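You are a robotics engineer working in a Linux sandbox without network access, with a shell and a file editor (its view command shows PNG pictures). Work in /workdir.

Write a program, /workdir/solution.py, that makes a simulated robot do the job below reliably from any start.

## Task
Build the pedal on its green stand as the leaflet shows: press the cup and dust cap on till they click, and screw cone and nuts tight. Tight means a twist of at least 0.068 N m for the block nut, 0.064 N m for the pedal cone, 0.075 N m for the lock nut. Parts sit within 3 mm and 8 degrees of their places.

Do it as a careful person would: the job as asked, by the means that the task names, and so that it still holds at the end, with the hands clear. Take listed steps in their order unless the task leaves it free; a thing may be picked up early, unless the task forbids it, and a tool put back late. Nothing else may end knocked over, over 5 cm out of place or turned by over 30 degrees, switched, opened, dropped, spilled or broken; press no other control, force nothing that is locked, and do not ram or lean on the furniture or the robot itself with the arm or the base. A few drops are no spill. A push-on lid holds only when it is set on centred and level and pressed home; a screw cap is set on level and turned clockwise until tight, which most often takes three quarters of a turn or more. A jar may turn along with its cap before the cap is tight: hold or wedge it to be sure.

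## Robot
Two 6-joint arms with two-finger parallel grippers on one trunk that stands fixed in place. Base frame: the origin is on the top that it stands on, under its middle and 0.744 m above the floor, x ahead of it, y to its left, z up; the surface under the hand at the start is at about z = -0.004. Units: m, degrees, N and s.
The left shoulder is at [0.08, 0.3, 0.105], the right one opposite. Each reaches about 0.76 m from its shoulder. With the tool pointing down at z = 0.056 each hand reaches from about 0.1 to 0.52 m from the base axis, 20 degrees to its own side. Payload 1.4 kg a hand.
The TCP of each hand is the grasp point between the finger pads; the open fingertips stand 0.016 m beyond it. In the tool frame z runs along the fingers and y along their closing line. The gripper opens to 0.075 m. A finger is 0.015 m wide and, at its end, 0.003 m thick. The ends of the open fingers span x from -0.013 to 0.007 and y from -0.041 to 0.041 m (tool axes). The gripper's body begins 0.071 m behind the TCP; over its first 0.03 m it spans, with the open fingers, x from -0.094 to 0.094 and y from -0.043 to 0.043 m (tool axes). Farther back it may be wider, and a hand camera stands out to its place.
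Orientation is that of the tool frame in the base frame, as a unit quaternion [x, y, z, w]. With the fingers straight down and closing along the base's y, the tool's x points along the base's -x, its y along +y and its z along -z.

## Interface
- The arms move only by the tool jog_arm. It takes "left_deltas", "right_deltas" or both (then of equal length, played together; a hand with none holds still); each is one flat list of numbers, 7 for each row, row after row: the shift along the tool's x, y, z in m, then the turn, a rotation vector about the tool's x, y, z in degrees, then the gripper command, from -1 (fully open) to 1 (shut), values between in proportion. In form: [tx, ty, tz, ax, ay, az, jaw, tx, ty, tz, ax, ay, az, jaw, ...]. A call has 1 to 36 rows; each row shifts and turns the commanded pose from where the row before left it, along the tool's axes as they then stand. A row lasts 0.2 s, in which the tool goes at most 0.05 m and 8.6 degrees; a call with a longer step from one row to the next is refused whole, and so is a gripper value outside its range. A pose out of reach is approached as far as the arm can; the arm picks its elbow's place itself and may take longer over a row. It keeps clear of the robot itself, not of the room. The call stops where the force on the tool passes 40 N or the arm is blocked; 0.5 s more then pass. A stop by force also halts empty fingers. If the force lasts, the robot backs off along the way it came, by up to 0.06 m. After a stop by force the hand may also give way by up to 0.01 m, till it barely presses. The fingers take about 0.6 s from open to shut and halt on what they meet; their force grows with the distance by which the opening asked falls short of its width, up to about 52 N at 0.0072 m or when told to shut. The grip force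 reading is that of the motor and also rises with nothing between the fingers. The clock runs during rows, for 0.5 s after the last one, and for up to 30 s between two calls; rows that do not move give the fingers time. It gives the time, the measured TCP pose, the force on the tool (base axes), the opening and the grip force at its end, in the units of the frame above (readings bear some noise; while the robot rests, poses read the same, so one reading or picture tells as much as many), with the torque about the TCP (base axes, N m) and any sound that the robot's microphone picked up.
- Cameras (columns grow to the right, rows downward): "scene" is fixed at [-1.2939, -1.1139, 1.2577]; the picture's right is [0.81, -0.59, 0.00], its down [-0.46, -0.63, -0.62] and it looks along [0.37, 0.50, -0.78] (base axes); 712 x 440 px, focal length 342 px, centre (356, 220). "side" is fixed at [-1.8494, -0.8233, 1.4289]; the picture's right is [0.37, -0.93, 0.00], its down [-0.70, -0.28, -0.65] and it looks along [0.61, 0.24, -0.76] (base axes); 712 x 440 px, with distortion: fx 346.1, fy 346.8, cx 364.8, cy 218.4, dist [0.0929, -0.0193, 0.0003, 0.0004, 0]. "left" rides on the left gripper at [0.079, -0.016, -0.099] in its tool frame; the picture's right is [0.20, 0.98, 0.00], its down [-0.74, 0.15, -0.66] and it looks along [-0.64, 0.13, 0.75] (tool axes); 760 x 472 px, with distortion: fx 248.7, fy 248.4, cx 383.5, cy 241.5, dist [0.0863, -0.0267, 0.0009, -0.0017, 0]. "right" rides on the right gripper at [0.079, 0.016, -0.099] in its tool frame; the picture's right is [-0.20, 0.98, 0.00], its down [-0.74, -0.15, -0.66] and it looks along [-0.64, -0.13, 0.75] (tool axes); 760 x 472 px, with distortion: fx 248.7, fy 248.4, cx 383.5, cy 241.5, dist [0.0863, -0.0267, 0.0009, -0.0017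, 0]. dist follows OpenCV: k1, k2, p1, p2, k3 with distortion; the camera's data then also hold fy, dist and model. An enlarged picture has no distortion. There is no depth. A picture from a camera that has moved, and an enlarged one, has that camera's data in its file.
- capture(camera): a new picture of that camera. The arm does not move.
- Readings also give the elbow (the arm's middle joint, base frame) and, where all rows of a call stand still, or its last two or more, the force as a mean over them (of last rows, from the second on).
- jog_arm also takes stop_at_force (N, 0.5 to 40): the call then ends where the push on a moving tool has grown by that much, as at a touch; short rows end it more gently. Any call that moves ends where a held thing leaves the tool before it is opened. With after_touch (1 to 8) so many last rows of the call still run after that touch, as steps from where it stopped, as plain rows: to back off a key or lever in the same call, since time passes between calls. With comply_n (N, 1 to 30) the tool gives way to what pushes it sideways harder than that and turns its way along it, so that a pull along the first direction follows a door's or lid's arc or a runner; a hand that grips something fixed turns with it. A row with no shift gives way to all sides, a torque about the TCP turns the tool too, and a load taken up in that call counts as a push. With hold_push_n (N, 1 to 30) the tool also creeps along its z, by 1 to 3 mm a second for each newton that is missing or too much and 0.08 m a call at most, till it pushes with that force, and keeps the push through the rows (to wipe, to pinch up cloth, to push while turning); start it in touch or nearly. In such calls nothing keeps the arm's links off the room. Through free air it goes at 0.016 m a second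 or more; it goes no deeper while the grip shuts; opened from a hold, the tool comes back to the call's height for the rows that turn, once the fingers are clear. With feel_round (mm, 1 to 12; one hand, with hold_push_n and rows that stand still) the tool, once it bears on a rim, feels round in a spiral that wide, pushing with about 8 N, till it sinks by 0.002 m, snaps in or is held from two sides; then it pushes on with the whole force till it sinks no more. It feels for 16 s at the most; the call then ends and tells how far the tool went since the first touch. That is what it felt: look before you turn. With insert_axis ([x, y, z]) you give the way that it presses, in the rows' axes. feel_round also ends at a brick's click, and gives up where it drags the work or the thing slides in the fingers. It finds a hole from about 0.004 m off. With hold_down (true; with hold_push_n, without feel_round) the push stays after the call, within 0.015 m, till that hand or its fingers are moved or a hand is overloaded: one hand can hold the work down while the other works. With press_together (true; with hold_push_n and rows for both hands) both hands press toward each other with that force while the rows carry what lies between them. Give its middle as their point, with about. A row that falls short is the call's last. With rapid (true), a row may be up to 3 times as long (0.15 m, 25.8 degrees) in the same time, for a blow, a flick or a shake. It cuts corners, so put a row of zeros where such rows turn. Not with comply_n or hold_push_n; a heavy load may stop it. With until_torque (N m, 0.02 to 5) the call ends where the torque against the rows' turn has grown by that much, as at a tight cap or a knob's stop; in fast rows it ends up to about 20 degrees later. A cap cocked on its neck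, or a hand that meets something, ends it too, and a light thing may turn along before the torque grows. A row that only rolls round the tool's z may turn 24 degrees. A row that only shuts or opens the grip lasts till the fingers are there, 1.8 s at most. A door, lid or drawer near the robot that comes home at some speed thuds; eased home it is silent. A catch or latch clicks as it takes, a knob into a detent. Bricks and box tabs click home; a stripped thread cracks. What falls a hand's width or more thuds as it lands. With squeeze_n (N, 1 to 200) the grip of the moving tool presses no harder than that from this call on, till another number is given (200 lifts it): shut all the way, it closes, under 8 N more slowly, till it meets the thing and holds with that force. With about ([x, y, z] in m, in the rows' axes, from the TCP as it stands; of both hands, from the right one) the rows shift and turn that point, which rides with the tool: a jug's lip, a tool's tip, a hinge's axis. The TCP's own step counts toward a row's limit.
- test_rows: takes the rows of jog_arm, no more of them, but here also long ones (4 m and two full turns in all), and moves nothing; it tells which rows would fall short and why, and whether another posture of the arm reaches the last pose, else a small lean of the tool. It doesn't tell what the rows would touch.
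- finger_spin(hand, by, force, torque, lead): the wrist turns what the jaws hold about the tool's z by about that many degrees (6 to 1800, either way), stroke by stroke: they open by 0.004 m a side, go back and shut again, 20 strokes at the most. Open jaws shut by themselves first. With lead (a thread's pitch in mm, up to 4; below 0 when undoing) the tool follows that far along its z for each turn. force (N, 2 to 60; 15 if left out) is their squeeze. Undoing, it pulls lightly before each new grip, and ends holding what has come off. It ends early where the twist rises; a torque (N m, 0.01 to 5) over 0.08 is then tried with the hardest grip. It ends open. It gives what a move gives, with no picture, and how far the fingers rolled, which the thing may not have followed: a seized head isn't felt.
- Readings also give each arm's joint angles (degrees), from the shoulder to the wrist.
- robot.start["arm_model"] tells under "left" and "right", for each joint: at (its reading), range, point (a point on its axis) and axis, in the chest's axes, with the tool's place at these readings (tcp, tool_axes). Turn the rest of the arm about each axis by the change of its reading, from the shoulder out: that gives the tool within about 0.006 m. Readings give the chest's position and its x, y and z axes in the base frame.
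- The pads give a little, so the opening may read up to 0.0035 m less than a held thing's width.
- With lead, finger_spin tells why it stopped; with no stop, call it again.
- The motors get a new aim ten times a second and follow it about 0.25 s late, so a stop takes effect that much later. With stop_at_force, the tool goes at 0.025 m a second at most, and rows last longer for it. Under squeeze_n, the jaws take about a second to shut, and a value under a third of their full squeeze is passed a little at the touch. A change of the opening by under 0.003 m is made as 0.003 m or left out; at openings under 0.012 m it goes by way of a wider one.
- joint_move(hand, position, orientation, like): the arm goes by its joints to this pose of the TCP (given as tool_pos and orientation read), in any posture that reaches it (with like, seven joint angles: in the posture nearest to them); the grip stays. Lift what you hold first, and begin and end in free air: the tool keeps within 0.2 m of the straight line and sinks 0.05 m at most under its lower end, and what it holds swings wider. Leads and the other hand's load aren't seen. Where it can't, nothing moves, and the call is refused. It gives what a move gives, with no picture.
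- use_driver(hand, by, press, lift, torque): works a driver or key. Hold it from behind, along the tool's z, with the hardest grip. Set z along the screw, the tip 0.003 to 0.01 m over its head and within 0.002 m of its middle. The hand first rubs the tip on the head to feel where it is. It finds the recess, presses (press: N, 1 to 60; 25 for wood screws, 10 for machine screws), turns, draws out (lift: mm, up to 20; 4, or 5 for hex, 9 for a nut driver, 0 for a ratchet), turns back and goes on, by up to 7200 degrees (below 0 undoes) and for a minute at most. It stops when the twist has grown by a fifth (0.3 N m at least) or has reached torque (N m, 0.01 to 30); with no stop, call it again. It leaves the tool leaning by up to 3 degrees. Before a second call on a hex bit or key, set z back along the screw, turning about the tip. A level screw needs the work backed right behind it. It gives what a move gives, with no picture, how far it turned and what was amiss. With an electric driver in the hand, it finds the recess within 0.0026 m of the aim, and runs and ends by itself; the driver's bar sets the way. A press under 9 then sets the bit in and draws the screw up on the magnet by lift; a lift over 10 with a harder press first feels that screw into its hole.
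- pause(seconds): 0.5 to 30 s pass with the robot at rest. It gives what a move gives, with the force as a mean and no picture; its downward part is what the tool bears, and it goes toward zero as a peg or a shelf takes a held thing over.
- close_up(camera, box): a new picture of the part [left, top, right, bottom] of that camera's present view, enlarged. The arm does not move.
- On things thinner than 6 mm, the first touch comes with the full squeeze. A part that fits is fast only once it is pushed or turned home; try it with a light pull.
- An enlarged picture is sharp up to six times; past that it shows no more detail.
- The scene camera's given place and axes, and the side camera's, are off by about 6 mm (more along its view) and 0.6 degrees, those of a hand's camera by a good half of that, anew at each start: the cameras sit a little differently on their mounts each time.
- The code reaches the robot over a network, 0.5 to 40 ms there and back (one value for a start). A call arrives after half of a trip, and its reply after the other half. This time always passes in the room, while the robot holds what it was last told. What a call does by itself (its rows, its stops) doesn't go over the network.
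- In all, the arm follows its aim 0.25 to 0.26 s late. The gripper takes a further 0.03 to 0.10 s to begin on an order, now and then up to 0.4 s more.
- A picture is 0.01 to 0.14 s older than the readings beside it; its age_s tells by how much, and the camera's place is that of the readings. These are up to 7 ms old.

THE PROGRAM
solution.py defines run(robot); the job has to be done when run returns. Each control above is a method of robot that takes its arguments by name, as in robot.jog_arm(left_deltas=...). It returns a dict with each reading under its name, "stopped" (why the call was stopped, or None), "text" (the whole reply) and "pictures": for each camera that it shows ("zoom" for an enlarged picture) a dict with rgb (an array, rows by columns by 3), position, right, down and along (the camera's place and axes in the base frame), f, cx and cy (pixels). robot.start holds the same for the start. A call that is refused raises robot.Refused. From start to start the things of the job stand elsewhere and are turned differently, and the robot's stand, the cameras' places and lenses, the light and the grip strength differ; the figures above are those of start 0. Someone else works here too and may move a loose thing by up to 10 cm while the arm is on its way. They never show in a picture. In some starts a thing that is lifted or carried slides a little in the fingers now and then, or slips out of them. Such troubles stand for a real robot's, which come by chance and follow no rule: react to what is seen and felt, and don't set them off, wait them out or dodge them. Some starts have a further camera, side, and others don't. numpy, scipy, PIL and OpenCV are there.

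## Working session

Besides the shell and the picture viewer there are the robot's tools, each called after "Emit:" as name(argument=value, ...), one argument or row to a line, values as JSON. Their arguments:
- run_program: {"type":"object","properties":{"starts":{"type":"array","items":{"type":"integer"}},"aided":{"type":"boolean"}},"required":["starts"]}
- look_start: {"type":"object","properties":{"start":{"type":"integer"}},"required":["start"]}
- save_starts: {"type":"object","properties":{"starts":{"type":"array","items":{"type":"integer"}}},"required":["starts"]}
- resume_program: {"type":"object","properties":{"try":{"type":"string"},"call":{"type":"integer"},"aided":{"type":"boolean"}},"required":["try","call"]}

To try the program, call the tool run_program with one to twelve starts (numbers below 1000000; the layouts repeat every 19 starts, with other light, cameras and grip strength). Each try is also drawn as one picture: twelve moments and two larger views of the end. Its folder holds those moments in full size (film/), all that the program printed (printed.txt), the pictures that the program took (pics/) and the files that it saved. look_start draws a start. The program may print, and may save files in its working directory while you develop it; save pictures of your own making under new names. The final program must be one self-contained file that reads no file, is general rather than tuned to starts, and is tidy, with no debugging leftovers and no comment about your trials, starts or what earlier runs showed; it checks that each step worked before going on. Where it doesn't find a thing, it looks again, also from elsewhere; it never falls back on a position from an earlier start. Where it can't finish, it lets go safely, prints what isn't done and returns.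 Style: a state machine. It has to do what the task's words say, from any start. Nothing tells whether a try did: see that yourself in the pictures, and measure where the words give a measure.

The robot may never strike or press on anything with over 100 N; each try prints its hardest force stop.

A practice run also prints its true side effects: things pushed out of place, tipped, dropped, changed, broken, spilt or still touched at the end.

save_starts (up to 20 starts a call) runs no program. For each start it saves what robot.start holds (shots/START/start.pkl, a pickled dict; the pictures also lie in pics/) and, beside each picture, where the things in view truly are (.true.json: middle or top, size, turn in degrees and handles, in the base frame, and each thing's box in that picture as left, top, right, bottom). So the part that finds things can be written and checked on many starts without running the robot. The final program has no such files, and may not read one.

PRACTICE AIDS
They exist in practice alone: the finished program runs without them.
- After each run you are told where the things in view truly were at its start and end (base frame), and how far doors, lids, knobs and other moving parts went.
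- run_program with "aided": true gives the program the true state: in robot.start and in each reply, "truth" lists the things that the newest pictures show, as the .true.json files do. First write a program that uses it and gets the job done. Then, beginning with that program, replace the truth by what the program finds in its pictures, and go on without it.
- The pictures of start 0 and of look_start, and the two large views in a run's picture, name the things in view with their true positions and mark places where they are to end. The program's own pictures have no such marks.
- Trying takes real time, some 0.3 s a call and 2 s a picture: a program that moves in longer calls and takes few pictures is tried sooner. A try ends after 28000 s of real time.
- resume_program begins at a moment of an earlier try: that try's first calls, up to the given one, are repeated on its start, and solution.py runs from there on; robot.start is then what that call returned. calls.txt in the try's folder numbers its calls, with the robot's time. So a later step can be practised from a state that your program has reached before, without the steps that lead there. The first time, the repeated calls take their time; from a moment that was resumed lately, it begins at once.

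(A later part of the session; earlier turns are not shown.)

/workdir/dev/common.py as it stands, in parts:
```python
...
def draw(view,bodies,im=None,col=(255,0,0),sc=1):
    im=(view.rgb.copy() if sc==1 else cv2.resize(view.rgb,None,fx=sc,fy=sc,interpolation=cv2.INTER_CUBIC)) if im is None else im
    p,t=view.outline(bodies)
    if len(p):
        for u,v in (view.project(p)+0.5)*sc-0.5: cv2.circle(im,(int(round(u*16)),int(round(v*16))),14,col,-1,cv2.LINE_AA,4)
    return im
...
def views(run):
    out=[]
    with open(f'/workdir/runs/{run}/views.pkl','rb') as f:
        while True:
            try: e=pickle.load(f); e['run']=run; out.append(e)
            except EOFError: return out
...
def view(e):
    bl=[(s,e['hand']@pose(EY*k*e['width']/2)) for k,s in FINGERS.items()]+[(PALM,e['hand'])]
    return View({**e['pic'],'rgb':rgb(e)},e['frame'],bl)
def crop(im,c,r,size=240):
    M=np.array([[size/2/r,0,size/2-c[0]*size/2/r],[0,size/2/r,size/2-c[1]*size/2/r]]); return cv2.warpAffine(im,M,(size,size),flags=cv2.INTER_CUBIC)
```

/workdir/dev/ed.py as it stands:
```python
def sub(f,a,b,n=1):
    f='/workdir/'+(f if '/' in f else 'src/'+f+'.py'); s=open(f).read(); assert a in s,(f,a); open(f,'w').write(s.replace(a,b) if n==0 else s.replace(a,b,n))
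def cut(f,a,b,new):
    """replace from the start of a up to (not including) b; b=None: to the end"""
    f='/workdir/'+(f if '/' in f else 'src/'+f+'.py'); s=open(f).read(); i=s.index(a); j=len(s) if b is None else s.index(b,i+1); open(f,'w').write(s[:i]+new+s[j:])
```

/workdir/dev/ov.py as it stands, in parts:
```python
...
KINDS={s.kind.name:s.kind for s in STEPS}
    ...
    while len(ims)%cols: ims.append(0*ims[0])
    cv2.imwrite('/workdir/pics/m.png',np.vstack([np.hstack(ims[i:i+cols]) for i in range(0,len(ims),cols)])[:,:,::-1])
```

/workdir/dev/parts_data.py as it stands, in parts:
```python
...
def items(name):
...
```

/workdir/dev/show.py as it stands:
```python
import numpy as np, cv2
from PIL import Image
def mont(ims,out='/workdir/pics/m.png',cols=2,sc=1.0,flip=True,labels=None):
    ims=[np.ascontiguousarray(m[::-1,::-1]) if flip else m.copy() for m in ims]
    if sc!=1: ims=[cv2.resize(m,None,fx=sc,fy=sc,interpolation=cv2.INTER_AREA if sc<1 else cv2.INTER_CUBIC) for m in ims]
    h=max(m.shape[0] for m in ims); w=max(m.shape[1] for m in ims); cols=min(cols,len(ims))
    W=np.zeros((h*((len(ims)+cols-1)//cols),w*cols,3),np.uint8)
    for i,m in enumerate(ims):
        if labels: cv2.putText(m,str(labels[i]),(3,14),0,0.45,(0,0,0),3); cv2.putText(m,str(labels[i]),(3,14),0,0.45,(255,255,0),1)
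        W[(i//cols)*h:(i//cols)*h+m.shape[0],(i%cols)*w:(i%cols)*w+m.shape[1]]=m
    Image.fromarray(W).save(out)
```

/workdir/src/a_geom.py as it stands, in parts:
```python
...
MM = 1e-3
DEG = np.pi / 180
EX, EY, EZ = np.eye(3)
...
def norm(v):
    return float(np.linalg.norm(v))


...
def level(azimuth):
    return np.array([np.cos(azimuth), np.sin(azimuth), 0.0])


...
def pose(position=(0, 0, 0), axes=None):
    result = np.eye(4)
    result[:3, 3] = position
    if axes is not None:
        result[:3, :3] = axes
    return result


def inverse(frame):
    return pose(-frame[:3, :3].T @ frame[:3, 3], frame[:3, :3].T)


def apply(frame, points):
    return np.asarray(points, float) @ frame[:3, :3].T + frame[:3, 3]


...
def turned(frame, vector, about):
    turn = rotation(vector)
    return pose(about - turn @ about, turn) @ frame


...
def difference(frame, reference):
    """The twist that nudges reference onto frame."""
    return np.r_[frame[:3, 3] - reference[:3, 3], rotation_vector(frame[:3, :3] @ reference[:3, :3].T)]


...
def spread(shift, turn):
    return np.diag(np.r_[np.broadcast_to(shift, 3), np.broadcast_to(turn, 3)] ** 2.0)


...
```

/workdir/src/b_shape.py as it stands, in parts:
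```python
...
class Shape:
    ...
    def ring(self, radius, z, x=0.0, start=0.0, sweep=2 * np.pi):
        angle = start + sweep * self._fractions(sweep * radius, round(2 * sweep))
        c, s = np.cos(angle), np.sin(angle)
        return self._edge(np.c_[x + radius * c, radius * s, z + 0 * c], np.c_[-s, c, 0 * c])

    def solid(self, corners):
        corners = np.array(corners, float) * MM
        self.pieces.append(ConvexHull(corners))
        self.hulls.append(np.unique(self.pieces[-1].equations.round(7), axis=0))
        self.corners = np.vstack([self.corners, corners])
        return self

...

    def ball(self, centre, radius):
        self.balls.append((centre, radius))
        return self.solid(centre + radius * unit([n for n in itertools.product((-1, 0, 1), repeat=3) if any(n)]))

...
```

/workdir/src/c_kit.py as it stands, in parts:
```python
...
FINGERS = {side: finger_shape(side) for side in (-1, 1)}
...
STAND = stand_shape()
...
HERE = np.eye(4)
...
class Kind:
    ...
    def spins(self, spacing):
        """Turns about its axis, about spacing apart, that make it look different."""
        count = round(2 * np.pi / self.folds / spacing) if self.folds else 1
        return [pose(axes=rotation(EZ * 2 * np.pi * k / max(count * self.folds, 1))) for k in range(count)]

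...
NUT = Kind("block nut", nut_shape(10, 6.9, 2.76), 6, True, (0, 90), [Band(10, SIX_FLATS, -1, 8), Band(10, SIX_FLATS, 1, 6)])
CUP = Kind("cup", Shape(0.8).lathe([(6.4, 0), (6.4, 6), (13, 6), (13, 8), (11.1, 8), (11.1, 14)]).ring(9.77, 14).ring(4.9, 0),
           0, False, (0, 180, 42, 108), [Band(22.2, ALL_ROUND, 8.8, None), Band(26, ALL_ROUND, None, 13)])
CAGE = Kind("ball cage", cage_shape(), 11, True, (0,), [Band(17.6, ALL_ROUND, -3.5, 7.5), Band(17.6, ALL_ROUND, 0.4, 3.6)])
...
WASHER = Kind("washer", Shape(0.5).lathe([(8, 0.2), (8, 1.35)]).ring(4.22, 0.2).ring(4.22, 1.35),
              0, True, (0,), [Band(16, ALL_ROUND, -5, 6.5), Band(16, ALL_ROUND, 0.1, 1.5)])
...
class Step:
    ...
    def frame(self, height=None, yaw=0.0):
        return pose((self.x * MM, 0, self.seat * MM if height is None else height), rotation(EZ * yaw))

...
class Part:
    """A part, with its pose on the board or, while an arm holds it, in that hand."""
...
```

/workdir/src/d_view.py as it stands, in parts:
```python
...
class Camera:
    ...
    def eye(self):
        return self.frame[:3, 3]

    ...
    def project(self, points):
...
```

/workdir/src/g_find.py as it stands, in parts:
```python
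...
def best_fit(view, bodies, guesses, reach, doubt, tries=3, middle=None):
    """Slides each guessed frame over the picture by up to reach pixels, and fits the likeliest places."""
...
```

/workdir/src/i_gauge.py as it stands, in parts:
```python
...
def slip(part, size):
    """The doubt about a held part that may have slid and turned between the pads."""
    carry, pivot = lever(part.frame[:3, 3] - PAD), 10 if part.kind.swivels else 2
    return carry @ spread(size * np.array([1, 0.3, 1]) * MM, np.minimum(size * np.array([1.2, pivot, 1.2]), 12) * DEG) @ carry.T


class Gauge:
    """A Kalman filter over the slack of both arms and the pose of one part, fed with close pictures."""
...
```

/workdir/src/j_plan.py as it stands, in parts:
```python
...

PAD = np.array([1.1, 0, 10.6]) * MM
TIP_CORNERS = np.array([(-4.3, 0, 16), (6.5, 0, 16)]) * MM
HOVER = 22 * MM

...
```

```bash
cd /workdir; for r in 017_start18 018_start18 014_start18; do dev/lg $r | grep -B1 -A5 released | tr '\n' ';' | sed 's/--;/\n/g' | cut -c1-330; echo; done; dev/lg 017_start18 | grep -B8 grasp | grep -v '^ at' | tr '\n' ';' | cut -c1-1100
```

```text
 at [3.3 -0.0 136.0] lean [0.4 1.1] yaw -10.4 ; released; pedal 101 l 0.52/212 [-0.1 0. 0.2]; part 101 l 0.59/306 [-0.1 0.4 -2.1]; pedal 102 r 0.69/199 [1.8 1.6 -0.7]; part 102 r 0.50/327 [-0.3 -0.1 0.1]; at [-0.4 0.3 134.0] lean [0.7 -0.0] yaw -11.0 ;
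 at [-0.3 -0.7 150.4] lean [-0.4 -0.0] yaw 30.5 ; released; pedal 145 l 0.44/493 [-0. 0. 0.]; part 145 l None; pedal 146 r 0.53/549 [1.5 1.8 -0.2]; part 146 r None; at [0. 0. 140.] lean [0. 0.] yaw 30.5 ;
 at [-0.5 0.4 150.2] lean [-0.0 -0.4] yaw 0.1 ; released; pedal 173 l 0.46/456 [0. -0. 0.]; part 173 l 0.68/258 [-0.3 0.5 0.]; pedal 174 r 0.50/503 [0.2 0. -1.2]; part 174 r 0.71/233 [-0.2 -0. -0.1]; at [-0.3 0.4 150.2] lean [-0.4 -0.3] yaw -0.2 ;

 !! 2228 jog_arm {'heard': 'thud'} ['heard: thud']; released; pedal 104 l 0.49/456 [-0. 0. -0.]; part 104 l 0.61/25 [-0.6 1.1 -6.1]; pedal 105 r 0.55/568 [-0.3 -0.1 0.4]; part 105 r None; at [-0.5 1.0 145.3] lean [-0.5 0.0] yaw 37.7 ;
 at [0.5 1.3 160.9] lean [-0.1 -1.0] yaw 32.7 ; released; pedal 141 l 0.54/471 [-0.3 0.1 -0.1]; part 141 l 0.83/233 [-0.3 0.1 0.7]; pedal 142 r 0.45/399 [0. -0. -0.]; part 142 r 0.71/234 [0.1 0.2 0.]; at [-0.2 0.3 161.7] lean [0.0 -0.1] yaw 31.1 ;
 at [-4.4 -0.7 141.1] lean [11.5 1.2] yaw 159.2 ; released; pedal 282 l 0.49/208 [-0. -0. -0.]; part 282 l 0.85/194 [0. 0.3 1.5]; pedal 283 r 0.55/299 [1.5 2.1 -1.1]; part 283 r 0.80/205 [-0.4 0.7 -0.9]; at [0.0 0.2 142.5] lean [-0.5 0.0] yaw 158.9 ;

 at [25.5 0.2 141.9] lean [2.3 -3.7] yaw 42.3 ; released; pedal 35 l 0.72/202 [-2.8 -0.1 -1.9]; part 35 l 0.77/201 [-0.3 0.3 1.2]; pedal 36 r 0.60/308 [0. 0. -0.]; part 36 r 0.66/200 [0.1 0.3 -0.2]; at [25.7 0.5 142.9] lean [1.0 -0.1] yaw 88.2 ;

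[1258 1635s] CHECKPOINT 6;[1258 1635s] == cup; part 36 r 0.57/354 [-2.8 0.6 -1.5]; part 37 r 0.63/371 [0.4 1.3 -0.4]; part 38 r 0.62/378 [0.9 2.1 -0.1]; part 39 r 0.63/380 [-0.6 -0.1 0.8]; part 40 r 0.62/378 [0.4 0.5 0.]; part 41 r 0.62/378 [-0. 0. -0.2]; grasp r [0.4 0.3 0.9 -1.7 -0.5 1.1] width 0.0236 0.0222 14.5;--;[1515 1880s] CHECKPOINT 7;[1515 1880s] == ball cage; part 110 r 0.70/245 [1.2 2.2 1.6]; part 111 r 0.55/223 [-1.8 -1.4 -0.9]; part 112 r 0.49/219 [0.2 -0.1 -0.]; part 113 r 0.48/217 [-0.2 0.3 0.3]; part 114 r 0.49/219 [0.3 0.3 -0.2]; part 115 r 0.49/219 [-0.5 -0.1 -0.1]; grasp r [-0.1 0.0 1. 0.0 0.1 -0.1] width 0.0168 0.0176 15.4;--;[1645 2007s] CHECKPOINT 7.5;[1645 2007s] CHECKPOINT 8;[1645 2007s] == cone; part 147 r 0.87/267 [0.7 2.1 1.]; part 148 r 0.80/301 [0.7 -0.5 0.2]; part 149 r 0.80/301 [-0.4 -0. 0.2]; part 150 r 0.80/301 [-0.7 -0.6 -0.1]; part 151 r 0.80/300 [-0. 0.2 0.2]; grasp r [-0.1 0.0 0.4 -0.8 -0.7 0.6] width 0.0136 0.014 15.7;
```

```bash
cd /workdir/dev; python3 - <<'EOF'
from ed import *
sub('b_shape','''    def ball(self''','''    def tube(self, inner, outer, low, high):
        self.cones.append((0, outer, low, outer, high))
        for pair in itertools.pairwise(np.linspace(0, 2 * np.pi, 13)):
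            self.solid([r * level(angle) + z * EZ for angle in pair for r in (inner + 0.2, outer) for z in (low, high)])
        return self.ring(outer, low).ring(outer, high).ring(inner, high)

    def ball(self''')
sub('c_kit','(13, 6), (13, 8), (11.1, 8), (11.1, 14)]).ring(9.77, 14).ring(4.9, 0)','(13, 6), (13, 8)]).tube(9.77, 11.1, 8, 14).ring(4.9, 0)')
sub('c_kit','''PALM = ''','''PAD = np.array([1.1, 0, 10.6]) * MM
TIP_CORNERS = np.array([(-4.3, 0, 16), (6.5, 0, 16)]) * MM
PALM = ''')
EOF
cat > t9.py <<'EOF'
from common import *
from ov import KINDS
def setup(run,n,name):
    e=[e for e in views(run) if e['n']==n][0]; v=view(e)
    v.blockers=[(STAND,HERE)]+[(KINDS[k].shape,F) for k,F,h in e['parts'] if F is not None and k!=name]
    for hand,w,mount,pts in e['arms']: v.blockers+=[(s,hand@pose(EY*k*w/2)) for k,s in FINGERS.items()]
    return e,v,[F for k,F,h in e['parts'] if k==name][0]
ims=[]
for n in (145,146):
    e,v,F=setup('017_start18',n,'ball cage'); v.ranging=False
    cup=[(KINDS[k].shape,G) for k,G,h in e['parts'] if k=='cup']; bl=v.blockers; v.blockers=[b for b in bl if b[0] is not CUP.shape]
    f=best_fit(v,[(CUP.shape,HERE)],[cup[0][1]],40,lambda f:spread(3*MM,.5*DEG)); v.frame=cup[0][1]@inverse(f.frame)@v.frame; v.blockers=bl
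    for z in (140,141,142):
        G=pose((0,0,z*MM)); fit=best_fit(v,[(CAGE.shape,HERE)],[G@s for s in CAGE.spins(10*DEG)],25,lambda f:spread(np.array([.6,.6,2.5])*MM,np.array([2,2,5])*DEG))
        print(n,z,round(fit.score,2),fit.count,fit.frame[:3,3]/MM)
    c=v.project(fit.frame[:3,3])[0]; r=25*MM*v.focal[0]/norm(fit.frame[:3,3]-v.eye)
    ims+=[crop(x,c,r,260)[::-1,::-1] for x in (v.rgb,draw(v,[(CAGE.shape,fit.frame)]))]
for n in (93,97,99,103):
    e,v,F=setup('018_start18',n,'washer'); v.ranging=False; v.blockers=v.blockers[1:]; H=e['hand']
    p=Part(WASHER,inverse(H)@F); R=np.kron(np.eye(2),H[:3,:3])
    for size,piv in ((.6,(0,)),(4,Gauge.PIVOTS)):
        D=R@slip(p,size)@R.T
        fit=best_fit(v,[(WASHER.shape,HERE)],[turned(F,H[:3,1]*t*DEG,apply(H,PAD)) for t in piv],20*size+6,lambda f:D)
        print(n,size,round(fit.score,2),fit.count,difference(inverse(H)@fit.frame,p.frame)/np.repeat([MM,DEG],3))
    c=v.project(fit.frame[:3,3])[0]; ims.append(crop(draw(v,[(WASHER.shape,fit.frame)]),c,100,260)[::-1,::-1])
cv2.imwrite('/workdir/pics/m.png',np.vstack([np.hstack(ims[:4]),np.hstack(ims[4:])])[:,:,::-1])
EOF
python3 t9.py
```

```text
145 140 0.44 12 [ -0.13   0.34 140.13]
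145 141 0.35 121 [ -0.02   0.2  143.88]
145 142 0.35 78 [  0.14  -0.27 143.37]
146 140 0.47 127 [ -0.02   0.24 143.64]
146 141 0.41 50 [  0.36   0.4  139.71]
146 142 0.47 131 [  0.05   0.19 143.68]
93 0.6 0.47 122 [ 0.58  0.03  0.2   0.08  4.38 -0.07]
93 4 0.53 120 [-0.34  0.07  0.39  0.92 -8.35 -0.3 ]
97 0.6 0.28 128 [-0.6  -0.    0.25 -0.12 -7.88  0.17]
97 4 0.27 126 [ -1.62   0.59   1.02  -2.56 -21.77   5.99]
99 0.6 0.28 128 [-0.57  0.01  0.32 -0.02 -7.99  0.06]
99 4 0.29 126 [-0.69 -0.14  0.48  2.02 -7.5  -3.66]
103 0.6 0.13 180 [-0.58  0.01 -0.09 -0.07 -2.15  0.11]
103 4 0.12 176 [ -3.19  -0.87   1.38  -0.22 -39.85  -2.94]
```

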